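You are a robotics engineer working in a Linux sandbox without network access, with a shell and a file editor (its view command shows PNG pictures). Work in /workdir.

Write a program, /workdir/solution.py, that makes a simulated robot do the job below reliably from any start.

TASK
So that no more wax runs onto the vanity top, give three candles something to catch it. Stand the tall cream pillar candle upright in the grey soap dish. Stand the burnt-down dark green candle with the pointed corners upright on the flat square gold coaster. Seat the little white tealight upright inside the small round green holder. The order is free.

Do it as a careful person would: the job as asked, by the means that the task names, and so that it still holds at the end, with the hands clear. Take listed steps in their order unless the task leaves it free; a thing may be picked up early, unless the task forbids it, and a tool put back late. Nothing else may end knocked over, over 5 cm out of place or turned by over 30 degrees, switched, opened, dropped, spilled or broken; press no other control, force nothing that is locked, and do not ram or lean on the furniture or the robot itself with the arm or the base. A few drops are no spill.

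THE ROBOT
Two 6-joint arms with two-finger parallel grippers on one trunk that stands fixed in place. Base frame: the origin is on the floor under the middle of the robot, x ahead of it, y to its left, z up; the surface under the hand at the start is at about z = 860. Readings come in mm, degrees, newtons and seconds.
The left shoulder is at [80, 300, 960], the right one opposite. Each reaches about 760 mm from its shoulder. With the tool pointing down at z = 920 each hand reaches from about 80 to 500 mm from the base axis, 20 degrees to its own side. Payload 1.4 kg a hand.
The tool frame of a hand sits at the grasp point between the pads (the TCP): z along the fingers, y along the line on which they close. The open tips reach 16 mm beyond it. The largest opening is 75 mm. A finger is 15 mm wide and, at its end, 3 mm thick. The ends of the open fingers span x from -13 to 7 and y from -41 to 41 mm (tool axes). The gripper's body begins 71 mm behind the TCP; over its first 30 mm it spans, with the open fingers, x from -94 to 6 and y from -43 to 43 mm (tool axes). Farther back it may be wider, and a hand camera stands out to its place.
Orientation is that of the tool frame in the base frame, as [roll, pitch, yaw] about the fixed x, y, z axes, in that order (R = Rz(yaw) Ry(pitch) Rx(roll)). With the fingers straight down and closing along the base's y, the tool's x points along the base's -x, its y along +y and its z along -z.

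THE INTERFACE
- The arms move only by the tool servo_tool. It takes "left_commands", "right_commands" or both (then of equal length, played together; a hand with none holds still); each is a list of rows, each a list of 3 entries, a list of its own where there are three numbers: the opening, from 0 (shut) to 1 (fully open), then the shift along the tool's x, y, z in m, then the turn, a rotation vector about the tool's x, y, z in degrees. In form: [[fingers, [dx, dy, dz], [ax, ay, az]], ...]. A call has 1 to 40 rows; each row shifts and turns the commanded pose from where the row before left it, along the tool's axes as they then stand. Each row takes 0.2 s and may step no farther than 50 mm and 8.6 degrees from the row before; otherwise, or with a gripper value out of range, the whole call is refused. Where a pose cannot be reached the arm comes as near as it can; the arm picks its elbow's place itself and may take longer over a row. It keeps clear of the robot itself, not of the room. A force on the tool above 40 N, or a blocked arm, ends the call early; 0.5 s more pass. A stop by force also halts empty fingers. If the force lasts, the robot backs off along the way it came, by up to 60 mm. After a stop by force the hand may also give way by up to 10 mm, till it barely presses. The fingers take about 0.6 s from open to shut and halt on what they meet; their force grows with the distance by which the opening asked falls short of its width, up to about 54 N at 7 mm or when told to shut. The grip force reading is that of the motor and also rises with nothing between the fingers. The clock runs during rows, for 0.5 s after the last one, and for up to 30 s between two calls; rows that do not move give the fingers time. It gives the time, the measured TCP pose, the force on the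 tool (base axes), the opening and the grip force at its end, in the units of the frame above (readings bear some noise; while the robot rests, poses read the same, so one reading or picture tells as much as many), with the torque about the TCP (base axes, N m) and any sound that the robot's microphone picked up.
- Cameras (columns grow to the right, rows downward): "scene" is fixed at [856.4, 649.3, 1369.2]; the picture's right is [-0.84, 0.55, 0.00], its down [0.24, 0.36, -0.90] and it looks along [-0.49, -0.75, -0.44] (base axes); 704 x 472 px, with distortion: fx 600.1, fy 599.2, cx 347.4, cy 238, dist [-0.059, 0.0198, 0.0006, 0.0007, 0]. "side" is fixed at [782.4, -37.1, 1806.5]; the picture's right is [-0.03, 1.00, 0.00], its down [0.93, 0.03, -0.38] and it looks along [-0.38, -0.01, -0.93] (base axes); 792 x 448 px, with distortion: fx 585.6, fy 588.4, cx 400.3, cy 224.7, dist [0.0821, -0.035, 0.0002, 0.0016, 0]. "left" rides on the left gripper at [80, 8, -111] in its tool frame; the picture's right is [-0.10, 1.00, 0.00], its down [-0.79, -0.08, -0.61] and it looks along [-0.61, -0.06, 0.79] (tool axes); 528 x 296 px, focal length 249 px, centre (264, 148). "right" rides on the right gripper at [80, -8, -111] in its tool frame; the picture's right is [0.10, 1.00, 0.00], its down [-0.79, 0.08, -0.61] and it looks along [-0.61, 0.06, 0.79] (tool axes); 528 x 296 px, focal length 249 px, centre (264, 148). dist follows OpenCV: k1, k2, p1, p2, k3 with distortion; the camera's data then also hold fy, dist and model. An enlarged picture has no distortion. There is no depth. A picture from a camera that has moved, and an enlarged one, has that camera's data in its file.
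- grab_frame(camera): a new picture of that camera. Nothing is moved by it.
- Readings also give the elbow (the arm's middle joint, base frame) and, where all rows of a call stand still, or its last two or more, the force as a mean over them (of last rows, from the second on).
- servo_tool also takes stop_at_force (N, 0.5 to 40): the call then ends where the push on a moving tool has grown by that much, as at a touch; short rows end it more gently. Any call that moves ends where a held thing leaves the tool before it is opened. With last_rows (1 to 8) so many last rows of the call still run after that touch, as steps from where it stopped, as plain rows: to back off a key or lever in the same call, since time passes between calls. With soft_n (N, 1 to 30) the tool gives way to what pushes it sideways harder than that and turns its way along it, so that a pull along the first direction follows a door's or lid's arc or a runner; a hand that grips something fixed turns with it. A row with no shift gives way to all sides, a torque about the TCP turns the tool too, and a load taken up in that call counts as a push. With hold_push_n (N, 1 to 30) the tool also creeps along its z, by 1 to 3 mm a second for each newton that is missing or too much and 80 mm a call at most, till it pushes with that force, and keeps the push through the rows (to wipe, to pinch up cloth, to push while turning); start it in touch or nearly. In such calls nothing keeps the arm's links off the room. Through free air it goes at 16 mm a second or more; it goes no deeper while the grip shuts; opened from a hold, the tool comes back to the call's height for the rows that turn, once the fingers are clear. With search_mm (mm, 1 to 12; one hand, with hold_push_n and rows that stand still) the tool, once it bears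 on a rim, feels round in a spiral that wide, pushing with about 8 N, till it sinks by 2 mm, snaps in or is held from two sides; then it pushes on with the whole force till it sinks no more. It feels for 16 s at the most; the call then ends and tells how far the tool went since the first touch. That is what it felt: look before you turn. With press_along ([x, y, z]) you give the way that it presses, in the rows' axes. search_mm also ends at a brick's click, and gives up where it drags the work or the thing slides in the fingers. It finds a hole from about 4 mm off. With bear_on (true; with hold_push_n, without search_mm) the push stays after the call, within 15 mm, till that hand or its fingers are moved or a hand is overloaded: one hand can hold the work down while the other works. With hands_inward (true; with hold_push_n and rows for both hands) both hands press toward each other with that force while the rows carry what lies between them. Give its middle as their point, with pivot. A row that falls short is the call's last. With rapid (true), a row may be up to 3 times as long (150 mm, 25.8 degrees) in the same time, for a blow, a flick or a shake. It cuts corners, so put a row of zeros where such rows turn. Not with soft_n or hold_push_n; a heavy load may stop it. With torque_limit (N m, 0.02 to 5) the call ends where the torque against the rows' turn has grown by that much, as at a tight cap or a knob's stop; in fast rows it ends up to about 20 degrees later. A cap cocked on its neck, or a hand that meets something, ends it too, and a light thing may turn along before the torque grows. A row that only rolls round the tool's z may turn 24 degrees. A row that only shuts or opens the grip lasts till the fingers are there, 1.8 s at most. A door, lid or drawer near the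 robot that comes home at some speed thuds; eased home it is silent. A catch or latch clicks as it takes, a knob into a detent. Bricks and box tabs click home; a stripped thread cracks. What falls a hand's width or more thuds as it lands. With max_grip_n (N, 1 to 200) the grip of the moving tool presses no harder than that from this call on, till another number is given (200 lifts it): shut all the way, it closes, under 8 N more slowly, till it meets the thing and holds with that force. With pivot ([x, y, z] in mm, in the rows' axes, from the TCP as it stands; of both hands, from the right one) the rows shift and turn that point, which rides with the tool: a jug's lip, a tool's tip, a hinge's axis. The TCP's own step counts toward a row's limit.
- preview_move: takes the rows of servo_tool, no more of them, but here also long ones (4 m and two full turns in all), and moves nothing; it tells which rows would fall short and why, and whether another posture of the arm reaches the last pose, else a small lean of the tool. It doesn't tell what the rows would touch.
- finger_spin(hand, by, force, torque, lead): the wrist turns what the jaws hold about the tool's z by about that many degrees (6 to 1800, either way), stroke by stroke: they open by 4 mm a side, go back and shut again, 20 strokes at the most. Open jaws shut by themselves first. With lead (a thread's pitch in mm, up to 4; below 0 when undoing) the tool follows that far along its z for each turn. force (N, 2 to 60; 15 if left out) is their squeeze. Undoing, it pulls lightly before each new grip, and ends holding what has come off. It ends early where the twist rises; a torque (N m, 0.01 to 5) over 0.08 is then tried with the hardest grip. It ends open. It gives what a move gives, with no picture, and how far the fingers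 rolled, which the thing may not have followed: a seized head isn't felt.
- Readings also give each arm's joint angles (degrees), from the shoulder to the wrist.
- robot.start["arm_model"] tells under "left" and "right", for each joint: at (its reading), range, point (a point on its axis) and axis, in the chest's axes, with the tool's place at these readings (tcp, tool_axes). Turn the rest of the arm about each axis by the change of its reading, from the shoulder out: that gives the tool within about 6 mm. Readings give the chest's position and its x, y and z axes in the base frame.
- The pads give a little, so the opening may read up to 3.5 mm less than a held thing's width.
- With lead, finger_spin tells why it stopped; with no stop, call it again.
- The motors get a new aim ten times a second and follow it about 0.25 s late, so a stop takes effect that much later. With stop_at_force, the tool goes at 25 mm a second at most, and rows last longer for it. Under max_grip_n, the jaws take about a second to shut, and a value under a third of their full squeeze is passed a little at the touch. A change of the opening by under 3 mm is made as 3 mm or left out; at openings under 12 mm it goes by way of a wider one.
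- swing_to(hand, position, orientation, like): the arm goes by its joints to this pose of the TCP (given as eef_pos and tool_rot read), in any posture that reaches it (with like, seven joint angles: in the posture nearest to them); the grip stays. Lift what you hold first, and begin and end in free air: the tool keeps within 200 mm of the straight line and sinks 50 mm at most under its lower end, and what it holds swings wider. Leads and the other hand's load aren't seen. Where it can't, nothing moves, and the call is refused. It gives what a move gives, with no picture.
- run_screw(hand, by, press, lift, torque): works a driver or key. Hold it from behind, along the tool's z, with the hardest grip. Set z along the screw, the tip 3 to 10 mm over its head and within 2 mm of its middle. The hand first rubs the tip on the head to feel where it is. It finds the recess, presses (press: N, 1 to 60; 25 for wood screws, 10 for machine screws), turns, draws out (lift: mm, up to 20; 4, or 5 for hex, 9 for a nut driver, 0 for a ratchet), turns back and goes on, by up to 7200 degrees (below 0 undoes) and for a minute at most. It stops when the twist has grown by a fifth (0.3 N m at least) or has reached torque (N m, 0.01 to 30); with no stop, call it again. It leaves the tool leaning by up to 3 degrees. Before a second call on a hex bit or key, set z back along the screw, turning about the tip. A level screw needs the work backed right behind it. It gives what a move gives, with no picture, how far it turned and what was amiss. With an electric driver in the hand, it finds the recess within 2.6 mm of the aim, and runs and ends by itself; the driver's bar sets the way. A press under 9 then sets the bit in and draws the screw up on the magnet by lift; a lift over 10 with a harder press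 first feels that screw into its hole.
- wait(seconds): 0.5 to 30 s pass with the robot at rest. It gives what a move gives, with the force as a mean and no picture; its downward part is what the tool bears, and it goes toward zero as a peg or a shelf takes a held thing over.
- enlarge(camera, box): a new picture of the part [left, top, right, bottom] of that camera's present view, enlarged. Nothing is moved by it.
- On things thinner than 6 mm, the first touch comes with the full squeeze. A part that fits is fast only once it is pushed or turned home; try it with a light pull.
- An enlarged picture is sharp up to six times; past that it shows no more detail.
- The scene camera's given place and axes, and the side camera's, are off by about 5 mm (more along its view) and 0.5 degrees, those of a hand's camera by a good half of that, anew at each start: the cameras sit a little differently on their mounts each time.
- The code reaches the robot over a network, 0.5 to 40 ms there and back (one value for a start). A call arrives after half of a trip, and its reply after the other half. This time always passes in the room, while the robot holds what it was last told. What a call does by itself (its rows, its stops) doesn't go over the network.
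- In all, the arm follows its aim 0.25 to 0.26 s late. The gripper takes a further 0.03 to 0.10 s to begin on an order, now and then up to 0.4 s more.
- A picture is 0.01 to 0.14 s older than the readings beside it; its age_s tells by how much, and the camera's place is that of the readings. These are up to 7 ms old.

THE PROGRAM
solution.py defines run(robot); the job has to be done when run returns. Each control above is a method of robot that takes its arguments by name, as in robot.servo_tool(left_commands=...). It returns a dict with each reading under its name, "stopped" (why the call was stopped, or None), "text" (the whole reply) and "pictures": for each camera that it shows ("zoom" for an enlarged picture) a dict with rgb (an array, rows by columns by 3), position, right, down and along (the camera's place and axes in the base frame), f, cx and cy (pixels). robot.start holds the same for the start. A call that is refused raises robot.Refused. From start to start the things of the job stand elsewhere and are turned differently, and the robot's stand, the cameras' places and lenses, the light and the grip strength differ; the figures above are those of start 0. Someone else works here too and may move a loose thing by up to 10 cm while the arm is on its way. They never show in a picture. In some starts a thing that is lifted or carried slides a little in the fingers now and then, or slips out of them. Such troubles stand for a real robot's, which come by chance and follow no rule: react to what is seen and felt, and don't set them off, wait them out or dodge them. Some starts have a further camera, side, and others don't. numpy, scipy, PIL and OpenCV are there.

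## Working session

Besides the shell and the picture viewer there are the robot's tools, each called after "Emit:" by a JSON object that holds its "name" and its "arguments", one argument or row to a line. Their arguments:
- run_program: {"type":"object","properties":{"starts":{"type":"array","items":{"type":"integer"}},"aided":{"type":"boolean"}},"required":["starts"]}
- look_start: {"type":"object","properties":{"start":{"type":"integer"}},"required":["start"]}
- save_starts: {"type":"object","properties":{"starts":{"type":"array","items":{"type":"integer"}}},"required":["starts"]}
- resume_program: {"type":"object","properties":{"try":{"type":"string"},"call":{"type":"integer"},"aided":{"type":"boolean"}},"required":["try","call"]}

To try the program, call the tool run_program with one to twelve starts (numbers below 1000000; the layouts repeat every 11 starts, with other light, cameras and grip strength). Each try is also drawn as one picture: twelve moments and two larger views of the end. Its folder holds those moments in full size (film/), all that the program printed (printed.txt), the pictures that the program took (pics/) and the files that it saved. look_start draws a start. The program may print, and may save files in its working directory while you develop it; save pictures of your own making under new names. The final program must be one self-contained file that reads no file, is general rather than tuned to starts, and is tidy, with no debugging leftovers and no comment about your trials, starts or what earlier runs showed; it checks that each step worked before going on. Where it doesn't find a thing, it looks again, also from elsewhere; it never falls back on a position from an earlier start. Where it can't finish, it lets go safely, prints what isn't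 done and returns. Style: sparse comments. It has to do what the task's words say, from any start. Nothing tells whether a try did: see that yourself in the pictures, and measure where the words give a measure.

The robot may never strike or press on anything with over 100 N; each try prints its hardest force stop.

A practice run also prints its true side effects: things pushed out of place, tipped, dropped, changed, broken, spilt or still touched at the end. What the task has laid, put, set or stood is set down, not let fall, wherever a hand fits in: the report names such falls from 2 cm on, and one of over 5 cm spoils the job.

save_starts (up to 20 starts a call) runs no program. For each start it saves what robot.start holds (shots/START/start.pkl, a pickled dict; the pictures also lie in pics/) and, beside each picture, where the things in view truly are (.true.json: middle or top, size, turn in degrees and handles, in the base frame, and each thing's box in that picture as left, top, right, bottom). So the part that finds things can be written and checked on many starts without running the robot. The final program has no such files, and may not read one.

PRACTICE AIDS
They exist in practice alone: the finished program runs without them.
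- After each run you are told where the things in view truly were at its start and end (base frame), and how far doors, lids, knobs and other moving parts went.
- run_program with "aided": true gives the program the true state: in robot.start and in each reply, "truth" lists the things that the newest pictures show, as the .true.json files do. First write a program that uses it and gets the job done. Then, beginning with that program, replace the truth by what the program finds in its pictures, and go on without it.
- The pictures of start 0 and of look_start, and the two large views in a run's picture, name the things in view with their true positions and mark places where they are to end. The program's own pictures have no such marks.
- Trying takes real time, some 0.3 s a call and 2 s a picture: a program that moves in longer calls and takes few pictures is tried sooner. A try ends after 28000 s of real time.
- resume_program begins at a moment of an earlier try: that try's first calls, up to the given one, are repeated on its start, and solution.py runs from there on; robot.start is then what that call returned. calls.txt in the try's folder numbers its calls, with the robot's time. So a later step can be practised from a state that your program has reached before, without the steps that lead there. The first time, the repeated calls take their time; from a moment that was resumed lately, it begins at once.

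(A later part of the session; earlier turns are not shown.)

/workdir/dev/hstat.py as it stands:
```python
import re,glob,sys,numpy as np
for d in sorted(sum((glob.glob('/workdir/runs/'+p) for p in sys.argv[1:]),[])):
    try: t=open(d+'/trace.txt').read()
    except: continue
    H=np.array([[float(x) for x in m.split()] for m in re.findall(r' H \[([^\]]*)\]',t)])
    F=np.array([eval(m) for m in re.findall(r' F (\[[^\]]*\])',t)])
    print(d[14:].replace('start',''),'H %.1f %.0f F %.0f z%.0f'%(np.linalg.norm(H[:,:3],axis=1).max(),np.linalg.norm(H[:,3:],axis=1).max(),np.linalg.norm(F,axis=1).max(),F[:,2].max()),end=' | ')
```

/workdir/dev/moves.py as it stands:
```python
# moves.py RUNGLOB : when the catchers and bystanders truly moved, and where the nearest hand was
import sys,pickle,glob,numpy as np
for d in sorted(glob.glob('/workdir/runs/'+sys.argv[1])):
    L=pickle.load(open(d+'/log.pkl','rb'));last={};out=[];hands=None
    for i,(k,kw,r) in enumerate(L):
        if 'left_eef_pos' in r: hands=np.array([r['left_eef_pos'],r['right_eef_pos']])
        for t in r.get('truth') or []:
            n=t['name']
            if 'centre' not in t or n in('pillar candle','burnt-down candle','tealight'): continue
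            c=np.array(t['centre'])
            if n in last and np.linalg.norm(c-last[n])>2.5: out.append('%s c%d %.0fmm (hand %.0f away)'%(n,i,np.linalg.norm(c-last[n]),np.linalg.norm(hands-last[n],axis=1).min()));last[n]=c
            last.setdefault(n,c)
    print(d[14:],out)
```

Emit:
{"name": "run_program", "arguments": {
  "starts": [66,67,68,69,70,71,72,73,74,75,76],
  "aided": true
}}

```text
start 66: the program ran to its end; ended at 327 s after 248 calls; force stops 0; side effects: none; picture: runs/021_start66/film.png
truly, at the start (base frame, mm): pillar candle middle [652.0, 69.0, 919.0], turned 171.0 degrees; soap dish middle [525.0, 165.0, 872.0], turned 53.0 degrees; burnt-down candle middle [650.0, -132.0, 892.0], turned -90.0 degrees; candle coaster middle [590.0, -270.0, 861.0], turned -90.0 degrees; tealight middle [470.0, -287.0, 868.0], turned 102.0 degrees; tealight holder top [552.0, -81.0, 868.0], turned 137.0 degrees; lighter safety slide middle [490.0, -534.0, 882.0], slid to 0.0 (shut 0.0, open 10.0); tealight holder middle [552.0, -81.0, 873.0], turned 137.0 degrees; face cloth middle [518.0, 548.0, 863.0], its own corners [[425.0, 645.0, 863.0], [419.0, 461.0, 864.0], [605.0, 454.0, 863.0], [610.0, 638.0, 863.0]], 100% lying open; candle lighter middle [490.0, -604.0, 870.0], turned -90.0 degrees; plastic scraper middle [570.0, -535.0, 867.0], turned -90.0 degrees; lighter button middle [490.0, -584.0, 884.0], slid to -0.0 (shut 0.0, open 5.0); small dish middle [705.0, -395.0, 875.0], turned -90.0 degrees; corner cabinet drawer middle [700.0, -555.0, 737.0], slid to 0.0 (shut 0.0, open 615.0); candle snuffer middle [763.0, 90.0, 877.0], turned 88.0 degrees; top vanity drawer middle [701.0, -20.0, 742.0], slid to 0.0 (shut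 0.0, open 615.0)
truly, at the end (base frame, mm): pillar candle middle [525.0, 163.0, 929.0], turned 174.0 degrees; soap dish middle [525.0, 165.0, 872.0], turned 54.0 degrees; burnt-down candle middle [593.0, -270.0, 894.0], turned -89.0 degrees; candle coaster middle [590.0, -270.0, 861.0], turned -90.0 degrees; tealight middle [552.0, -82.0, 876.0], turned 122.0 degrees; tealight holder top [551.0, -81.0, 868.0], turned 137.0 degrees; lighter safety slide middle [490.0, -534.0, 882.0], slid to 0.0 (shut 0.0, open 10.0); candle lighter middle [490.0, -604.0, 870.0], turned -90.0 degrees; lighter button middle [490.0, -584.0, 884.0], slid to -0.0 (shut 0.0, open 5.0); face cloth middle [518.0, 548.0, 863.0], its own corners [[425.0, 645.0, 863.0], [419.0, 461.0, 864.0], [605.0, 454.0, 863.0], [610.0, 638.0, 863.0]], 100% lying open; plastic scraper middle [570.0, -535.0, 867.0], turned -90.0 degrees; tealight holder middle [551.0, -81.0, 873.0], turned 137.0 degrees
truly, parts that move: lighter safety slide slides from 0 (shut) to 10 (open) mm: 0 at the start, 0 to 0 on the way, 0 at the end; lighter button slides from 0 (shut) to 5 (open) mm: -0 at the start, -0 to -0 on the way, -0 at the end; corner cabinet drawer slides from 0 (shut) to 615 (open) mm: 0 at the start, 0 to 0 on the way, 0 at the end; top vanity drawer slides from 0 (shut) to 615 (open) mm: 0 at the start, 0 to 0 on the way, 0 at the end; spray bottle trigger turns from 0 (shut) to 20 (open) degrees: -0 at the start, -0 to -0 on the way, -0 at the end; second vanity drawer slides from 0 (shut) to 615 (open) mm: 0 at the start, 0 to 0 on the way, 0 at the end; soap pump slides from 0 (shut) to 9 (open) mm: -0 at the start, -0 to -0 on the way, -0 at the end
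side camera dropped
Done: the pillar candle onto the soap dish
Done: the green candle onto the coaster
Done: the tealight onto the holder
calls 248 pics 118 clock 325.3 cpu 119

start 67: the program ran to its end; ended at 397 s after 249 calls; force stops 0; side effects: none; picture: runs/021_start67/film.png
truly, at the start (base frame, mm): pillar candle middle [586.0, 113.0, 919.0], turned -100.0 degrees; soap dish middle [543.0, 306.0, 872.0], turned 87.0 degrees; burnt-down candle middle [600.0, -32.0, 892.0], turned -90.0 degrees; candle coaster middle [540.0, -170.0, 861.0], turned -90.0 degrees; tealight middle [500.0, -69.0, 868.0], turned 107.0 degrees; tealight holder top [493.0, 98.0, 868.0], turned -11.0 degrees; lighter safety slide middle [440.0, -434.0, 882.0], slid to 0.0 (shut 0.0, open 10.0); candle lighter middle [440.0, -504.0, 870.0], turned -90.0 degrees; plastic scraper middle [520.0, -435.0, 867.0], turned -90.0 degrees; lighter button middle [440.0, -484.0, 884.0], slid to -0.0 (shut 0.0, open 5.0); tealight holder middle [493.0, 98.0, 873.0], turned -11.0 degrees; small dish middle [655.0, -295.0, 875.0], turned -90.0 degrees; corner cabinet drawer middle [650.0, -455.0, 737.0], slid to 0.0 (shut 0.0, open 615.0); candle snuffer middle [713.0, 190.0, 877.0], turned 88.0 degrees; face cloth middle [468.0, 648.0, 863.0], its own corners [[375.0, 745.0, 863.0], [369.0, 561.0, 864.0], [555.0, 554.0, 863.0], [560.0, 738.0, 863.0]], 100% lying open; top vanity drawer middle [651.0, 80.0, 742.0], slid to 0.0 (shut 0.0, open 615.0)
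truly, at the end (base frame, mm): pillar candle middle [545.0, 301.0, 929.0], turned -79.0 degrees; soap dish middle [543.0, 306.0, 872.0], turned 87.0 degrees; burnt-down candle middle [543.0, -171.0, 894.0], turned -89.0 degrees; candle coaster middle [540.0, -170.0, 861.0], turned -90.0 degrees; tealight middle [494.0, 99.0, 876.0], turned 124.0 degrees; tealight holder top [493.0, 98.0, 868.0], turned -11.0 degrees; lighter safety slide middle [440.0, -434.0, 882.0], slid to 0.0 (shut 0.0, open 10.0); candle lighter middle [440.0, -504.0, 870.0], turned -90.0 degrees; lighter button middle [440.0, -484.0, 884.0], slid to -0.0 (shut 0.0, open 5.0); plastic scraper middle [520.0, -435.0, 867.0], turned -90.0 degrees; tealight holder middle [493.0, 98.0, 873.0], turned -11.0 degrees; small dish middle [655.0, -295.0, 875.0], turned -90.0 degrees; face cloth middle [468.0, 648.0, 863.0], its own corners [[375.0, 745.0, 863.0], [369.0, 561.0, 864.0], [555.0, 554.0, 863.0], [560.0, 738.0, 863.0]], 100% lying open
truly, parts that move: lighter safety slide slides from 0 (shut) to 10 (open) mm: 0 at the start, 0 to 0 on the way, 0 at the end; lighter button slides from 0 (shut) to 5 (open) mm: -0 at the start, -0 to -0 on the way, -0 at the end; corner cabinet drawer slides from 0 (shut) to 615 (open) mm: 0 at the start, 0 to 0 on the way, 0 at the end; top vanity drawer slides from 0 (shut) to 615 (open) mm: 0 at the start, 0 to 0 on the way, 0 at the end; cool shot button slides from 0 (shut) to 4 (open) mm: -0 at the start, -0 to -0 on the way, -0 at the end; spray bottle trigger turns from 0 (shut) to 20 (open) degrees: -0 at the start, -0 to -0 on the way, -0 at the end; soap pump slides from 0 (shut) to 9 (open) mm: -0 at the start, -0 to -0 on the way, -0 at the end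; floss lid turns from 0 (shut) to 120 (open) degrees: -0 at the start, -0 to -0 on the way, -0 at the end
side camera dropped
Hitch: the right hand doesn't see the green candle where it was
Done: the pillar candle onto the soap dish
Done: the green candle onto the coaster
Done: the tealight onto the holder
calls 249 pics 117 clock 391.0 cpu 184

start 68: the program ran to its end; ended at 360 s after 270 calls; force stops 0; side effects: none; picture: runs/021_start68/film.png
truly, at the start (base frame, mm): pillar candle middle [617.0, 147.0, 919.0], turned 16.0 degrees; soap dish middle [480.0, 365.0, 872.0], turned 75.0 degrees; burnt-down candle middle [600.0, 18.0, 892.0], turned -90.0 degrees; candle coaster middle [540.0, -120.0, 861.0], turned -90.0 degrees; tealight middle [476.0, -37.0, 868.0], turned 27.0 degrees; tealight holder top [462.0, 138.0, 868.0], turned 155.0 degrees; lighter safety slide middle [440.0, -384.0, 882.0], slid to 0.0 (shut 0.0, open 10.0); candle lighter middle [440.0, -454.0, 870.0], turned -90.0 degrees; lighter button middle [440.0, -434.0, 884.0], slid to -0.0 (shut 0.0, open 5.0); plastic scraper middle [520.0, -385.0, 867.0], turned -90.0 degrees; tealight holder middle [462.0, 138.0, 873.0], turned 155.0 degrees; small dish middle [655.0, -245.0, 875.0], turned -90.0 degrees; corner cabinet drawer middle [650.0, -405.0, 737.0], slid to 0.0 (shut 0.0, open 615.0); candle snuffer middle [713.0, 240.0, 877.0], turned 88.0 degrees; hair dryer middle [716.0, -489.0, 883.0], turned -90.0 degrees; top vanity drawer middle [651.0, 130.0, 742.0], slid to 0.0 (shut 0.0, open 615.0)
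truly, at the end (base frame, mm): pillar candle middle [481.0, 363.0, 929.0], turned 39.0 degrees; soap dish middle [480.0, 365.0, 872.0], turned 75.0 degrees; burnt-down candle middle [541.0, -120.0, 894.0], turned -88.0 degrees; candle coaster middle [540.0, -120.0, 861.0], turned -90.0 degrees; tealight middle [462.0, 138.0, 876.0], turned 43.0 degrees; tealight holder top [462.0, 138.0, 868.0], turned 155.0 degrees; lighter button middle [440.0, -434.0, 884.0], slid to -0.0 (shut 0.0, open 5.0); candle lighter middle [440.0, -454.0, 870.0], turned -90.0 degrees; plastic scraper middle [520.0, -385.0, 867.0], turned -90.0 degrees; tealight holder middle [462.0, 138.0, 873.0], turned 155.0 degrees; vanity light switch middle [150.0, -685.0, 1175.0], turned to 25.0 degrees (shut -25.0, open 25.0); small dish middle [655.0, -245.0, 875.0], turned -90.0 degrees; hair dryer middle [716.0, -489.0, 883.0], turned -90.0 degrees
truly, parts that move: lighter safety slide slides from 0 (shut) to 10 (open) mm: 0 at the start, 0 to 0 on the way, 0 at the end; lighter button slides from 0 (shut) to 5 (open) mm: -0 at the start, -0 to -0 on the way, -0 at the end; corner cabinet drawer slides from 0 (shut) to 615 (open) mm: 0 at the start, 0 to 0 on the way, 0 at the end; top vanity drawer slides from 0 (shut) to 615 (open) mm: 0 at the start, 0 to 0 on the way, 0 at the end; cool shot button slides from 0 (shut) to 4 (open) mm: -0 at the start, -0 to -0 on the way, -0 at the end; vanity light switch turns from -25 (shut) to 25 (open) degrees: 25 at the start, 25 to 25 on the way, 25 at the end; soap pump slides from 0 (shut) to 9 (open) mm: -0 at the start, -0 to -0 on the way, -0 at the end; second vanity drawer slides from 0 (shut) to 615 (open) mm: 0 at the start, 0 to 0 on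 the way, 0 at the end
side camera dropped
Done: the pillar candle onto the soap dish
Done: the green candle onto the coaster
Done: the tealight onto the holder
calls 270 pics 141 clock 357.2 cpu 145

start 69: the program ran to its end; ended at 384 s after 286 calls; force stops 0; side effects: none; picture: runs/021_start69/film.png
truly, at the start (base frame, mm): pillar candle middle [617.0, 230.0, 919.0], turned 68.0 degrees; soap dish middle [412.0, 340.0, 872.0], turned 60.0 degrees; burnt-down candle middle [600.0, 18.0, 892.0], turned -90.0 degrees; candle coaster middle [540.0, -120.0, 861.0], turned -90.0 degrees; tealight middle [433.0, 9.0, 868.0], turned -47.0 degrees; tealight holder top [410.0, 114.0, 868.0], turned -121.0 degrees; lighter safety slide middle [440.0, -384.0, 882.0], slid to 0.0 (shut 0.0, open 10.0); candle lighter middle [440.0, -454.0, 870.0], turned -90.0 degrees; lighter button middle [440.0, -434.0, 884.0], slid to -0.0 (shut 0.0, open 5.0); plastic scraper middle [520.0, -385.0, 867.0], turned -90.0 degrees; tealight holder middle [410.0, 114.0, 873.0], turned -121.0 degrees; small dish middle [655.0, -245.0, 875.0], turned -90.0 degrees; corner cabinet drawer middle [650.0, -405.0, 737.0], slid to 0.0 (shut 0.0, open 615.0); hair dryer middle [716.0, -489.0, 883.0], turned -90.0 degrees; cool shot button middle [701.0, -508.0, 887.0], slid to -0.0 (shut 0.0, open 4.0); hair dryer switch middle [712.0, -529.0, 907.0], slid to 0.0 (shut 0.0, open 28.0)
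truly, at the end (base frame, mm): pillar candle middle [413.0, 340.0, 929.0], turned 81.0 degrees; soap dish middle [412.0, 340.0, 872.0], turned 60.0 degrees; burnt-down candle middle [541.0, -121.0, 894.0], turned -88.0 degrees; candle coaster middle [540.0, -120.0, 861.0], turned -90.0 degrees; tealight middle [410.0, 112.0, 876.0], turned -39.0 degrees; tealight holder top [410.0, 114.0, 868.0], turned -121.0 degrees; lighter safety slide middle [440.0, -384.0, 882.0], slid to 0.0 (shut 0.0, open 10.0); lighter button middle [440.0, -434.0, 884.0], slid to -0.0 (shut 0.0, open 5.0); candle lighter middle [440.0, -454.0, 870.0], turned -90.0 degrees; plastic scraper middle [520.0, -385.0, 867.0], turned -90.0 degrees; tealight holder middle [410.0, 114.0, 873.0], turned -121.0 degrees; small dish middle [655.0, -245.0, 875.0], turned -90.0 degrees; hair dryer middle [716.0, -489.0, 883.0], turned -90.0 degrees
truly, parts that move: lighter safety slide slides from 0 (shut) to 10 (open) mm: 0 at the start, 0 to 0 on the way, 0 at the end; lighter button slides from 0 (shut) to 5 (open) mm: -0 at the start, -0 to -0 on the way, -0 at the end; corner cabinet drawer slides from 0 (shut) to 615 (open) mm: 0 at the start, 0 to 0 on the way, 0 at the end; cool shot button slides from 0 (shut) to 4 (open) mm: -0 at the start, -0 to -0 on the way, -0 at the end; hair dryer switch slides from 0 (shut) to 28 (open) mm: 0 at the start, 0 to 0 on the way, 0 at the end; top vanity drawer slides from 0 (shut) to 615 (open) mm: 0 at the start, 0 to 0 on the way, 0 at the end; soap pump slides from 0 (shut) to 9 (open) mm: -0 at the start, -0 to -0 on the way, -0 at the end; second vanity drawer slides from 0 (shut) to 615 (open) mm: 0 at the start, 0 to 0 on the way, 0 at the end
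Hitch: the left hand doesn't see the tealight where it was
Done: the pillar candle onto the soap dish
Done: the green candle onto the coaster
Done: the tealight onto the holder
calls 286 pics 159 clock 376.7 cpu 181

start 70: the program ran to its end; ended at 333 s after 242 calls; force stops 0; side effects: none; picture: runs/021_start70/film.png
truly, at the start (base frame, mm): pillar candle middle [683.0, 252.0, 919.0], turned 4.0 degrees; soap dish middle [555.0, 312.0, 872.0], turned -101.0 degrees; burnt-down candle middle [650.0, -32.0, 892.0], turned -90.0 degrees; candle coaster middle [590.0, -170.0, 861.0], turned -90.0 degrees; tealight middle [498.0, -106.0, 868.0], turned -24.0 degrees; tealight holder top [512.0, 16.0, 868.0], turned 90.0 degrees; lighter safety slide middle [490.0, -434.0, 882.0], slid to 0.0 (shut 0.0, open 10.0); candle lighter middle [490.0, -504.0, 870.0], turned -90.0 degrees; lighter button middle [490.0, -484.0, 884.0], slid to -0.0 (shut 0.0, open 5.0); plastic scraper middle [570.0, -435.0, 867.0], turned -90.0 degrees; small dish middle [705.0, -295.0, 875.0], turned -90.0 degrees; tealight holder middle [512.0, 16.0, 873.0], turned 90.0 degrees; face cloth middle [518.0, 648.0, 863.0], its own corners [[425.0, 745.0, 863.0], [419.0, 561.0, 864.0], [605.0, 554.0, 863.0], [610.0, 738.0, 863.0]], 100% lying open; corner cabinet drawer middle [700.0, -455.0, 737.0], slid to 0.0 (shut 0.0, open 615.0); candle snuffer middle [763.0, 190.0, 877.0], turned 88.0 degrees; top vanity drawer middle [701.0, 80.0, 742.0], slid to 0.0 (shut 0.0, open 615.0)
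truly, at the end (base frame, mm): pillar candle middle [557.0, 313.0, 929.0], turned 10.0 degrees; soap dish middle [555.0, 312.0, 872.0], turned -100.0 degrees; burnt-down candle middle [591.0, -170.0, 894.0], turned -90.0 degrees; candle coaster middle [590.0, -170.0, 861.0], turned -90.0 degrees; tealight middle [512.0, 15.0, 876.0], turned -11.0 degrees; tealight holder top [512.0, 16.0, 868.0], turned 90.0 degrees; lighter safety slide middle [490.0, -434.0, 882.0], slid to 0.0 (shut 0.0, open 10.0); candle lighter middle [490.0, -504.0, 870.0], turned -90.0 degrees; lighter button middle [490.0, -484.0, 884.0], slid to -0.0 (shut 0.0, open 5.0); plastic scraper middle [570.0, -435.0, 867.0], turned -90.0 degrees; tealight holder middle [512.0, 16.0, 873.0], turned 90.0 degrees; face cloth middle [518.0, 648.0, 863.0], its own corners [[425.0, 745.0, 863.0], [419.0, 561.0, 864.0], [605.0, 554.0, 863.0], [610.0, 738.0, 863.0]], 100% lying open; vanity light switch middle [200.0, -735.0, 1175.0], turned to 25.0 degrees (shut -25.0, open 25.0); small dish middle [705.0, -295.0, 875.0], turned -90.0 degrees
truly, parts that move: lighter safety slide slides from 0 (shut) to 10 (open) mm: 0 at the start, 0 to 0 on the way, 0 at the end; lighter button slides from 0 (shut) to 5 (open) mm: -0 at the start, -0 to -0 on the way, -0 at the end; corner cabinet drawer slides from 0 (shut) to 615 (open) mm: 0 at the start, 0 to 0 on the way, 0 at the end; top vanity drawer slides from 0 (shut) to 615 (open) mm: 0 at the start, 0 to 0 on the way, 0 at the end; cool shot button slides from 0 (shut) to 4 (open) mm: -0 at the start, -0 to -0 on the way, -0 at the end; vanity light switch turns from -25 (shut) to 25 (open) degrees: 25 at the start, 25 to 25 on the way, 25 at the end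; spray bottle trigger turns from 0 (shut) to 20 (open) degrees: -0 at the start, -0 to -0 on the way, -0 at the end; soap pump slides from 0 (shut) to 9 (open) mm: -0 at the start, -0 to -0 on the way, -0 at the end
Done: the pillar candle onto the soap dish
Done: the green candle onto the coaster
Done: the tealight onto the holder
calls 242 pics 121 clock 329.9 cpu 138

start 71: the program ran to its end; ended at 379 s after 282 calls; force stops 0; side effects: none; picture: runs/021_start71/film.png
truly, at the start (base frame, mm): pillar candle middle [625.0, 158.0, 919.0], turned -75.0 degrees; soap dish middle [434.0, 319.0, 872.0], turned -9.0 degrees; burnt-down candle middle [600.0, -32.0, 892.0], turned -90.0 degrees; candle coaster middle [540.0, -170.0, 861.0], turned -90.0 degrees; tealight middle [457.0, 69.0, 868.0], turned -150.0 degrees; tealight holder top [378.0, 89.0, 868.0], turned -174.0 degrees; lighter safety slide middle [440.0, -434.0, 882.0], slid to 0.0 (shut 0.0, open 10.0); candle lighter middle [440.0, -504.0, 870.0], turned -90.0 degrees; plastic scraper middle [520.0, -435.0, 867.0], turned -90.0 degrees; tealight holder middle [378.0, 89.0, 873.0], turned -174.0 degrees; small dish middle [655.0, -295.0, 875.0], turned -90.0 degrees; corner cabinet drawer middle [650.0, -455.0, 737.0], slid to 0.0 (shut 0.0, open 615.0); hair dryer middle [716.0, -539.0, 883.0], turned -90.0 degrees; face cloth middle [468.0, 648.0, 863.0], its own corners [[375.0, 745.0, 863.0], [369.0, 561.0, 864.0], [555.0, 554.0, 863.0], [560.0, 738.0, 863.0]], 100% lying open; bath oil bottle middle [789.0, -291.0, 919.0], turned -125.0 degrees; cool shot button middle [701.0, -558.0, 887.0], slid to -0.0 (shut 0.0, open 4.0)
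truly, at the end (base frame, mm): pillar candle middle [436.0, 318.0, 929.0], turned -59.0 degrees; soap dish middle [434.0, 319.0, 872.0], turned -9.0 degrees; burnt-down candle middle [543.0, -171.0, 894.0], turned -90.0 degrees; candle coaster middle [540.0, -170.0, 861.0], turned -90.0 degrees; tealight middle [376.0, 89.0, 876.0], turned -158.0 degrees; tealight holder top [378.0, 89.0, 868.0], turned -174.0 degrees; candle lighter middle [440.0, -504.0, 870.0], turned -90.0 degrees; lighter button middle [440.0, -484.0, 884.0], slid to -0.0 (shut 0.0, open 5.0); tealight holder middle [378.0, 89.0, 873.0], turned -174.0 degrees; plastic scraper middle [520.0, -435.0, 867.0], turned -90.0 degrees; small dish middle [655.0, -295.0, 875.0], turned -90.0 degrees; face cloth middle [468.0, 648.0, 863.0], its own corners [[375.0, 745.0, 863.0], [369.0, 561.0, 864.0], [555.0, 554.0, 863.0], [560.0, 738.0, 863.0]], 100% lying open
truly, parts that move: lighter safety slide slides from 0 (shut) to 10 (open) mm: 0 at the start, 0 to 0 on the way, 0 at the end; corner cabinet drawer slides from 0 (shut) to 615 (open) mm: 0 at the start, 0 to 0 on the way, 0 at the end; cool shot button slides from 0 (shut) to 4 (open) mm: -0 at the start, -0 to -0 on the way, -0 at the end; soap pump slides from 0 (shut) to 9 (open) mm: -0 at the start, -0 to -0 on the way, -0 at the end; lighter button slides from 0 (shut) to 5 (open) mm: -0 at the start, -0 to -0 on the way, -0 at the end; top vanity drawer slides from 0 (shut) to 615 (open) mm: 0 at the start, 0 to 0 on the way, 0 at the end; candle warmer switch slides from 0 (shut) to 17 (open) mm: 0 at the start, 0 to 0 on the way, 0 at the end; spray bottle trigger turns from 0 (shut) to 20 (open) degrees: -0 at the start, -0 to -0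 on the way, -0 at the end
Hitch: the left hand doesn't see the tealight where it was
Done: the pillar candle onto the soap dish
Done: the green candle onto the coaster
Done: the tealight onto the holder
calls 282 pics 160 clock 373.7 cpu 183

start 72: the program ran to its end; ended at 342 s after 244 calls; force stops 0; side effects: none; picture: runs/021_start72/film.png
truly, at the start (base frame, mm): pillar candle middle [589.0, 153.0, 919.0], turned -69.0 degrees; soap dish middle [458.0, 224.0, 872.0], turned -176.0 degrees; burnt-down candle middle [600.0, -32.0, 892.0], turned -90.0 degrees; candle coaster middle [540.0, -170.0, 861.0], turned -90.0 degrees; tealight middle [413.0, -188.0, 868.0], turned 28.0 degrees; tealight holder top [403.0, 22.0, 868.0], turned -78.0 degrees; lighter safety slide middle [440.0, -434.0, 882.0], slid to 0.0 (shut 0.0, open 10.0); candle lighter middle [440.0, -504.0, 870.0], turned -90.0 degrees; plastic scraper middle [520.0, -435.0, 867.0], turned -90.0 degrees; lighter button middle [440.0, -484.0, 884.0], slid to -0.0 (shut 0.0, open 5.0); small dish middle [655.0, -295.0, 875.0], turned -90.0 degrees; tealight holder middle [403.0, 22.0, 873.0], turned -78.0 degrees; corner cabinet drawer middle [650.0, -455.0, 737.0], slid to 0.0 (shut 0.0, open 615.0); hair dryer middle [716.0, -539.0, 883.0], turned -90.0 degrees; face cloth middle [468.0, 648.0, 863.0], its own corners [[375.0, 745.0, 863.0], [369.0, 561.0, 864.0], [555.0, 554.0, 863.0], [560.0, 738.0, 863.0]], 100% lying open; hand soap bottle middle [798.0, -222.0, 924.0], turned -117.0 degrees
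truly, at the end (base frame, mm): pillar candle middle [453.0, 157.0, 929.0], turned -73.0 degrees; soap dish middle [452.0, 158.0, 872.0], turned -168.0 degrees; burnt-down candle middle [542.0, -169.0, 894.0], turned -90.0 degrees; candle coaster middle [540.0, -170.0, 861.0], turned -90.0 degrees; tealight middle [404.0, 24.0, 876.0], turned 54.0 degrees; tealight holder top [403.0, 22.0, 868.0], turned -78.0 degrees; lighter safety slide middle [440.0, -434.0, 882.0], slid to 0.0 (shut 0.0, open 10.0); candle lighter middle [440.0, -504.0, 870.0], turned -90.0 degrees; lighter button middle [440.0, -484.0, 884.0], slid to -0.0 (shut 0.0, open 5.0); plastic scraper middle [520.0, -435.0, 867.0], turned -90.0 degrees; tealight holder middle [403.0, 22.0, 873.0], turned -78.0 degrees; small dish middle [655.0, -295.0, 875.0], turned -90.0 degrees; face cloth middle [468.0, 648.0, 863.0], its own corners [[375.0, 745.0, 863.0], [369.0, 561.0, 864.0], [555.0, 554.0, 863.0], [560.0, 738.0, 863.0]], 100% lying open; vanity light switch middle [150.0, -735.0, 1175.0], turned to 25.0 degrees (shut -25.0, open 25.0)
truly, parts that move: lighter safety slide slides from 0 (shut) to 10 (open) mm: 0 at the start, 0 to 0 on the way, 0 at the end; lighter button slides from 0 (shut) to 5 (open) mm: -0 at the start, -0 to -0 on the way, -0 at the end; corner cabinet drawer slides from 0 (shut) to 615 (open) mm: 0 at the start, 0 to 0 on the way, 0 at the end; vanity light switch turns from -25 (shut) to 25 (open) degrees: 25 at the start, 25 to 25 on the way, 25 at the end; top vanity drawer slides from 0 (shut) to 615 (open) mm: 0 at the start, 0 to 0 on the way, 0 at the end; second vanity drawer slides from 0 (shut) to 615 (open) mm: 0 at the start, 0 to 0 on the way, 0 at the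 end; candle warmer switch slides from 0 (shut) to 17 (open) mm: 0 at the start, 0 to 0 on the way, 0 at the end
Done: the pillar candle onto the soap dish
Done: the green candle onto the coaster
Done: the tealight onto the holder
calls 244 pics 131 clock 335.5 cpu 157

start 73: the program ran to its end; ended at 390 s after 285 calls; force stops 0; side effects: none; picture: runs/021_start73/film.png
truly, at the start (base frame, mm): pillar candle middle [652.0, 143.0, 919.0], turned 12.0 degrees; soap dish middle [457.0, 234.0, 872.0], turned 97.0 degrees; burnt-down candle middle [650.0, -82.0, 892.0], turned -90.0 degrees; candle coaster middle [590.0, -220.0, 861.0], turned -90.0 degrees; tealight middle [500.0, -175.0, 868.0], turned 36.0 degrees; tealight holder top [481.0, 77.0, 868.0], turned 166.0 degrees; lighter safety slide middle [490.0, -484.0, 882.0], slid to 0.0 (shut 0.0, open 10.0); candle lighter middle [490.0, -554.0, 870.0], turned -90.0 degrees; plastic scraper middle [570.0, -485.0, 867.0], turned -90.0 degrees; lighter button middle [490.0, -534.0, 884.0], slid to -0.0 (shut 0.0, open 5.0); tealight holder middle [481.0, 77.0, 873.0], turned 166.0 degrees; small dish middle [705.0, -345.0, 875.0], turned -90.0 degrees; face cloth middle [518.0, 598.0, 863.0], its own corners [[425.0, 695.0, 863.0], [419.0, 511.0, 864.0], [605.0, 504.0, 863.0], [610.0, 688.0, 863.0]], 100% lying open; corner cabinet drawer middle [700.0, -505.0, 737.0], slid to 0.0 (shut 0.0, open 615.0); hair dryer middle [766.0, -589.0, 883.0], turned -90.0 degrees; bath oil bottle middle [839.0, -341.0, 919.0], turned -125.0 degrees
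truly, at the end (base frame, mm): pillar candle middle [458.0, 233.0, 929.0], turned 26.0 degrees; soap dish middle [457.0, 234.0, 872.0], turned 97.0 degrees; burnt-down candle middle [593.0, -221.0, 894.0], turned -89.0 degrees; candle coaster middle [590.0, -220.0, 861.0], turned -90.0 degrees; tealight middle [481.0, 76.0, 876.0], turned 68.0 degrees; tealight holder top [481.0, 77.0, 868.0], turned 166.0 degrees; lighter safety slide middle [490.0, -484.0, 882.0], slid to 0.0 (shut 0.0, open 10.0); candle lighter middle [490.0, -554.0, 870.0], turned -90.0 degrees; lighter button middle [490.0, -534.0, 884.0], slid to -0.0 (shut 0.0, open 5.0); tealight holder middle [481.0, 77.0, 873.0], turned 166.0 degrees; plastic scraper middle [570.0, -485.0, 867.0], turned -90.0 degrees; face cloth middle [518.0, 598.0, 863.0], its own corners [[425.0, 695.0, 863.0], [419.0, 511.0, 864.0], [605.0, 504.0, 863.0], [610.0, 688.0, 863.0]], 100% lying open
truly, parts that move: lighter safety slide slides from 0 (shut) to 10 (open) mm: 0 at the start, 0 to 0 on the way, 0 at the end; lighter button slides from 0 (shut) to 5 (open) mm: -0 at the start, -0 to -0 on the way, -0 at the end; corner cabinet drawer slides from 0 (shut) to 615 (open) mm: 0 at the start, 0 to 0 on the way, 0 at the end; top vanity drawer slides from 0 (shut) to 615 (open) mm: 0 at the start, 0 to 0 on the way, 0 at the end; second vanity drawer slides from 0 (shut) to 615 (open) mm: 0 at the start, 0 to 0 on the way, 0 at the end; soap pump slides from 0 (shut) to 9 (open) mm: -0 at the start, -0 to -0 on the way, -0 at the end
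side camera dropped
Hitch: the left hand doesn't see the pillar candle where it was
Done: the pillar candle onto the soap dish
Done: the green candle onto the coaster
Done: the tealight onto the holder
calls 285 pics 133 clock 387.6 cpu 146

start 74: the program ran to its end; ended at 271 s after 203 calls; force stops 0; side effects: none; picture: runs/021_start74/film.png
truly, at the start (base frame, mm): pillar candle middle [552.0, 197.0, 919.0], turned -169.0 degrees; soap dish middle [473.0, 333.0, 872.0], turned -21.0 degrees; burnt-down candle middle [550.0, 18.0, 892.0], turned -90.0 degrees; candle coaster middle [490.0, -120.0, 861.0], turned -90.0 degrees; tealight middle [326.0, 106.0, 868.0], turned -107.0 degrees; tealight holder top [392.0, -17.0, 868.0], turned -96.0 degrees; candle lighter middle [390.0, -454.0, 870.0], turned -90.0 degrees; lighter button middle [390.0, -434.0, 884.0], slid to -0.0 (shut 0.0, open 5.0); plastic scraper middle [470.0, -385.0, 867.0], turned -90.0 degrees; tealight holder middle [392.0, -17.0, 873.0], turned -96.0 degrees; small dish middle [605.0, -245.0, 875.0], turned -90.0 degrees; corner cabinet drawer middle [600.0, -405.0, 737.0], slid to 0.0 (shut 0.0, open 615.0); candle snuffer middle [663.0, 240.0, 877.0], turned 88.0 degrees; hair dryer middle [666.0, -489.0, 883.0], turned -90.0 degrees; top vanity drawer middle [601.0, 130.0, 742.0], slid to 0.0 (shut 0.0, open 615.0); cool shot button middle [651.0, -508.0, 887.0], slid to -0.0 (shut 0.0, open 4.0)
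truly, at the end (base frame, mm): pillar candle middle [473.0, 334.0, 929.0], turned -152.0 degrees; soap dish middle [473.0, 333.0, 872.0], turned -21.0 degrees; burnt-down candle middle [492.0, -120.0, 894.0], turned -89.0 degrees; candle coaster middle [490.0, -120.0, 861.0], turned -90.0 degrees; tealight middle [393.0, -18.0, 876.0], turned -115.0 degrees; tealight holder top [392.0, -17.0, 868.0], turned -96.0 degrees; lighter button middle [390.0, -434.0, 884.0], slid to -0.0 (shut 0.0, open 5.0); candle lighter middle [390.0, -454.0, 870.0], turned -90.0 degrees; plastic scraper middle [470.0, -385.0, 867.0], turned -90.0 degrees; small dish middle [605.0, -245.0, 875.0], turned -90.0 degrees; tealight holder middle [392.0, -17.0, 873.0], turned -96.0 degrees; hair dryer middle [666.0, -489.0, 883.0], turned -90.0 degrees; candle snuffer middle [663.0, 240.0, 877.0], turned 88.0 degrees; cool shot button middle [651.0, -508.0, 887.0], slid to -0.0 (shut 0.0, open 4.0); face cloth middle [418.0, 698.0, 863.0], its own corners [[325.0, 795.0, 863.0], [319.0, 611.0, 864.0], [505.0, 604.0, 863.0], [510.0, 788.0, 863.0]], 100% lying open; hair dryer switch middle [662.0, -529.0, 907.0], slid to 0.0 (shut 0.0, open 28.0)
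truly, parts that move: lighter button slides from 0 (shut) to 5 (open) mm: -0 at the start, -0 to -0 on the way, -0 at the end; corner cabinet drawer slides from 0 (shut) to 615 (open) mm: 0 at the start, 0 to 0 on the way, 0 at the end; top vanity drawer slides from 0 (shut) to 615 (open) mm: 0 at the start, 0 to 0 on the way, 0 at the end; cool shot button slides from 0 (shut) to 4 (open) mm: -0 at the start, -0 to -0 on the way, -0 at the end; hair dryer switch slides from 0 (shut) to 28 (open) mm: 0 at the start, 0 to 0 on the way, 0 at the end; vanity light switch turns from -25 (shut) to 25 (open) degrees: 25 at the start, 25 to 25 on the way, 25 at the end; soap pump slides from 0 (shut) to 9 (open) mm: -0 at the start, -0 to -0 on the way, -0 at the end; second vanity drawer slides from 0 (shut) to 615 (open) mm: 0 at the start, 0 to 0 on the way, 0 at the end
side camera dropped
Done: the pillar candle onto the soap dish
Done: the green candle onto the coaster
Done: the tealight onto the holder
calls 203 pics 100 clock 267.4 cpu 104

start 75: the program ran to its end; ended at 334 s after 241 calls; force stops 0; side effects: none; picture: runs/021_start75/film.png
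truly, at the start (base frame, mm): pillar candle middle [635.0, 230.0, 919.0], turned -42.0 degrees; soap dish middle [605.0, 390.0, 872.0], turned 50.0 degrees; burnt-down candle middle [650.0, 18.0, 892.0], turned -90.0 degrees; candle coaster middle [590.0, -120.0, 861.0], turned -90.0 degrees; tealight middle [454.0, -150.0, 868.0], turned 84.0 degrees; tealight holder top [494.0, 91.0, 868.0], turned 134.0 degrees; candle lighter middle [490.0, -454.0, 870.0], turned -90.0 degrees; lighter button middle [490.0, -434.0, 884.0], slid to -0.0 (shut 0.0, open 5.0); plastic scraper middle [570.0, -385.0, 867.0], turned -90.0 degrees; tealight holder middle [494.0, 91.0, 873.0], turned 134.0 degrees; small dish middle [705.0, -245.0, 875.0], turned -90.0 degrees; corner cabinet drawer middle [700.0, -405.0, 737.0], slid to 0.0 (shut 0.0, open 615.0); candle snuffer middle [763.0, 240.0, 877.0], turned 88.0 degrees; hair dryer middle [766.0, -489.0, 883.0], turned -90.0 degrees; top vanity drawer middle [701.0, 130.0, 742.0], slid to 0.0 (shut 0.0, open 615.0); cool shot button middle [751.0, -508.0, 887.0], slid to -0.0 (shut 0.0, open 4.0)
truly, at the end (base frame, mm): pillar candle middle [609.0, 393.0, 929.0], turned -23.0 degrees; soap dish middle [605.0, 390.0, 872.0], turned 50.0 degrees; burnt-down candle middle [592.0, -122.0, 894.0], turned -102.0 degrees; candle coaster middle [590.0, -120.0, 861.0], turned -90.0 degrees; tealight middle [493.0, 90.0, 876.0], turned 109.0 degrees; tealight holder top [494.0, 91.0, 868.0], turned 134.0 degrees; lighter safety slide middle [490.0, -384.0, 882.0], slid to 0.0 (shut 0.0, open 10.0); lighter button middle [490.0, -434.0, 884.0], slid to -0.0 (shut 0.0, open 5.0); candle lighter middle [490.0, -454.0, 870.0],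 turned -90.0 degrees; plastic scraper middle [570.0, -385.0, 867.0], turned -90.0 degrees; tealight holder middle [494.0, 91.0, 873.0], turned 134.0 degrees; vanity light switch middle [200.0, -685.0, 1175.0], turned to 25.0 degrees (shut -25.0, open 25.0)
truly, parts that move: lighter button slides from 0 (shut) to 5 (open) mm: -0 at the start, -0 to -0 on the way, -0 at the end; corner cabinet drawer slides from 0 (shut) to 615 (open) mm: 0 at the start, 0 to 0 on the way, 0 at the end; top vanity drawer slides from 0 (shut) to 615 (open) mm: 0 at the start, 0 to 0 on the way, 0 at the end; cool shot button slides from 0 (shut) to 4 (open) mm: -0 at the start, -0 to -0 on the way, -0 at the end; hair dryer switch slides from 0 (shut) to 28 (open) mm: 0 at the start, 0 to 0 on the way, 0 at the end; vanity light switch turns from -25 (shut) to 25 (open) degrees: 25 at the start, 25 to 25 on the way, 25 at the end; lighter safety slide slides from 0 (shut) to 10 (open) mm: 0 at the start, 0 to 0 on the way, 0 at the end; spray bottle trigger turns from 0 (shut) to 20 (open) degrees: -0 at the start, -0 to -0 on the way, -0 at the end
side camera dropped
Hitch: the left hand doesn't see the green candle where it was
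Done: the pillar candle onto the soap dish
Done: the green candle onto the coaster
Done: the tealight onto the holder
calls 241 pics 120 clock 333.8 cpu 135

start 76: the program ran to its end; ended at 335 s after 240 calls; force stops 0; side effects: none; picture: runs/021_start76/film.png
truly, at the start (base frame, mm): pillar candle middle [575.0, 198.0, 919.0], turned 91.0 degrees; soap dish middle [464.0, 305.0, 872.0], turned 4.0 degrees; burnt-down candle middle [600.0, 18.0, 892.0], turned -90.0 degrees; candle coaster middle [540.0, -120.0, 861.0], turned -90.0 degrees; tealight middle [398.0, 36.0, 868.0], turned -136.0 degrees; tealight holder top [490.0, 107.0, 868.0], turned -165.0 degrees; lighter safety slide middle [440.0, -384.0, 882.0], slid to 0.0 (shut 0.0, open 10.0); candle lighter middle [440.0, -454.0, 870.0], turned -90.0 degrees; lighter button middle [440.0, -434.0, 884.0], slid to -0.0 (shut 0.0, open 5.0); plastic scraper middle [520.0, -385.0, 867.0], turned -90.0 degrees; small dish middle [655.0, -245.0, 875.0], turned -90.0 degrees; tealight holder middle [490.0, 107.0, 873.0], turned -165.0 degrees; corner cabinet drawer middle [650.0, -405.0, 737.0], slid to 0.0 (shut 0.0, open 615.0); hair dryer middle [716.0, -489.0, 883.0], turned -90.0 degrees; cool shot button middle [701.0, -508.0, 887.0], slid to -0.0 (shut 0.0, open 4.0); hair dryer switch middle [712.0, -529.0, 907.0], slid to 0.0 (shut 0.0, open 28.0)
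truly, at the end (base frame, mm): pillar candle middle [465.0, 306.0, 929.0], turned 102.0 degrees; soap dish middle [464.0, 305.0, 872.0], turned 5.0 degrees; burnt-down candle middle [543.0, -121.0, 894.0], turned -88.0 degrees; candle coaster middle [540.0, -120.0, 861.0], turned -90.0 degrees; tealight middle [490.0, 105.0, 876.0], turned -123.0 degrees; tealight holder top [490.0, 107.0, 868.0], turned -165.0 degrees; lighter button middle [440.0, -434.0, 884.0], slid to -0.0 (shut 0.0, open 5.0); candle lighter middle [440.0, -454.0, 870.0], turned -90.0 degrees; plastic scraper middle [520.0, -385.0, 867.0], turned -90.0 degrees; tealight holder middle [490.0, 107.0, 873.0], turned -165.0 degrees; small dish middle [655.0, -245.0, 875.0], turned -90.0 degrees; hair dryer middle [716.0, -489.0, 883.0], turned -90.0 degrees
truly, parts that move: lighter safety slide slides from 0 (shut) to 10 (open) mm: 0 at the start, 0 to 0 on the way, 0 at the end; lighter button slides from 0 (shut) to 5 (open) mm: -0 at the start, -0 to -0 on the way, -0 at the end; corner cabinet drawer slides from 0 (shut) to 615 (open) mm: 0 at the start, 0 to 0 on the way, 0 at the end; cool shot button slides from 0 (shut) to 4 (open) mm: -0 at the start, -0 to -0 on the way, -0 at the end; hair dryer switch slides from 0 (shut) to 28 (open) mm: 0 at the start, 0 to 0 on the way, 0 at the end; top vanity drawer slides from 0 (shut) to 615 (open) mm: 0 at the start, 0 to 0 on the way, 0 at the end; soap pump slides from 0 (shut) to 9 (open) mm: -0 at the start, -0 to -0 on the way, -0 at the end; second vanity drawer slides from 0 (shut) to 615 (open) mm: 0 at the start, 0 to 0 on the way, 0 at the end
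side camera dropped
Hitch: the right hand doesn't see the green candle where it was
Done: the pillar candle onto the soap dish
Done: the green candle onto the coaster
Done: the tealight onto the holder
calls 240 pics 110 clock 332.9 cpu 128
```

```bash
cd /workdir; ls; ls src dev; wc -l src/*.py; ls -d runs/* 2>/dev/null | tail -20
```

```text
__pycache__
dev
pics
runs
shots
solution.py
src
src_v1
src_v2
src_v3
src_v4
start0
dev:
base.py
camfit.pkl
clut.py
col.py
common.py
ed.py
exp_ctl.py
exp_play.py
fit0.py
free.py
hstat.py
kin.py
lab.pkl
lab.py
lab2.py
lab3.py
lag.py
lag2.py
lag3.py
mc.py
mk.sh
moves.py
obsv.py
ov.py
play.py
post.py
refit.py
replay.py
rg.py
rh.py
rim.py
sf1.py
sf2.py
sf3.py
sf4.py
shapefit.py
snap.py
srch.py
still.py
t1.py
t2.py
t3.py
t4.py
tiles.py
tr.py
vis0.py
zc.py

src:
a_vision.py
b_robot.py
z_dbg.py
  490 src/a_vision.py
  753 src/b_robot.py
  101 src/z_dbg.py
 1344 total
runs/018_start55
runs/018_start56
runs/018_start64
runs/019_start56
runs/019_start59
runs/019_start62
runs/020_start57
runs/020_start61
runs/020_start62
runs/021_start66
runs/021_start67
runs/021_start68
runs/021_start69
runs/021_start70
runs/021_start71
runs/021_start72
runs/021_start73
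runs/021_start74
runs/021_start75
runs/021_start76
```

```bash
cd /workdir/dev; python moves.py '021_*'; python hstat.py '021_*'
```

```text
021_start66 []
021_start67 []
021_start68 []
021_start69 []
021_start70 []
021_start71 []
021_start72 ['soap dish c22 65mm (hand 110 away)']
021_start73 []
021_start74 []
021_start75 []
021_start76 []
021_66 H 3.6 9 F 15 z3 | 021_67 H 3.4 12 F 14 z3 | 021_68 H 5.2 23 F 9 z2 | 021_69 H 5.0 17 F 9 z2 | 021_70 H 7.5 16 F 10 z4 | 021_71 H 8.2 11 F 8 z2 | 021_72 H 3.2 7 F 8 z4 | 021_73 H 3.5 13 F 12 z3 | 021_74 H 2.2 11 F 15 z4 | 021_75 H 5.5 12 F 9 z2 | 021_76 H 5.2 14 F 11 z3 | 
```

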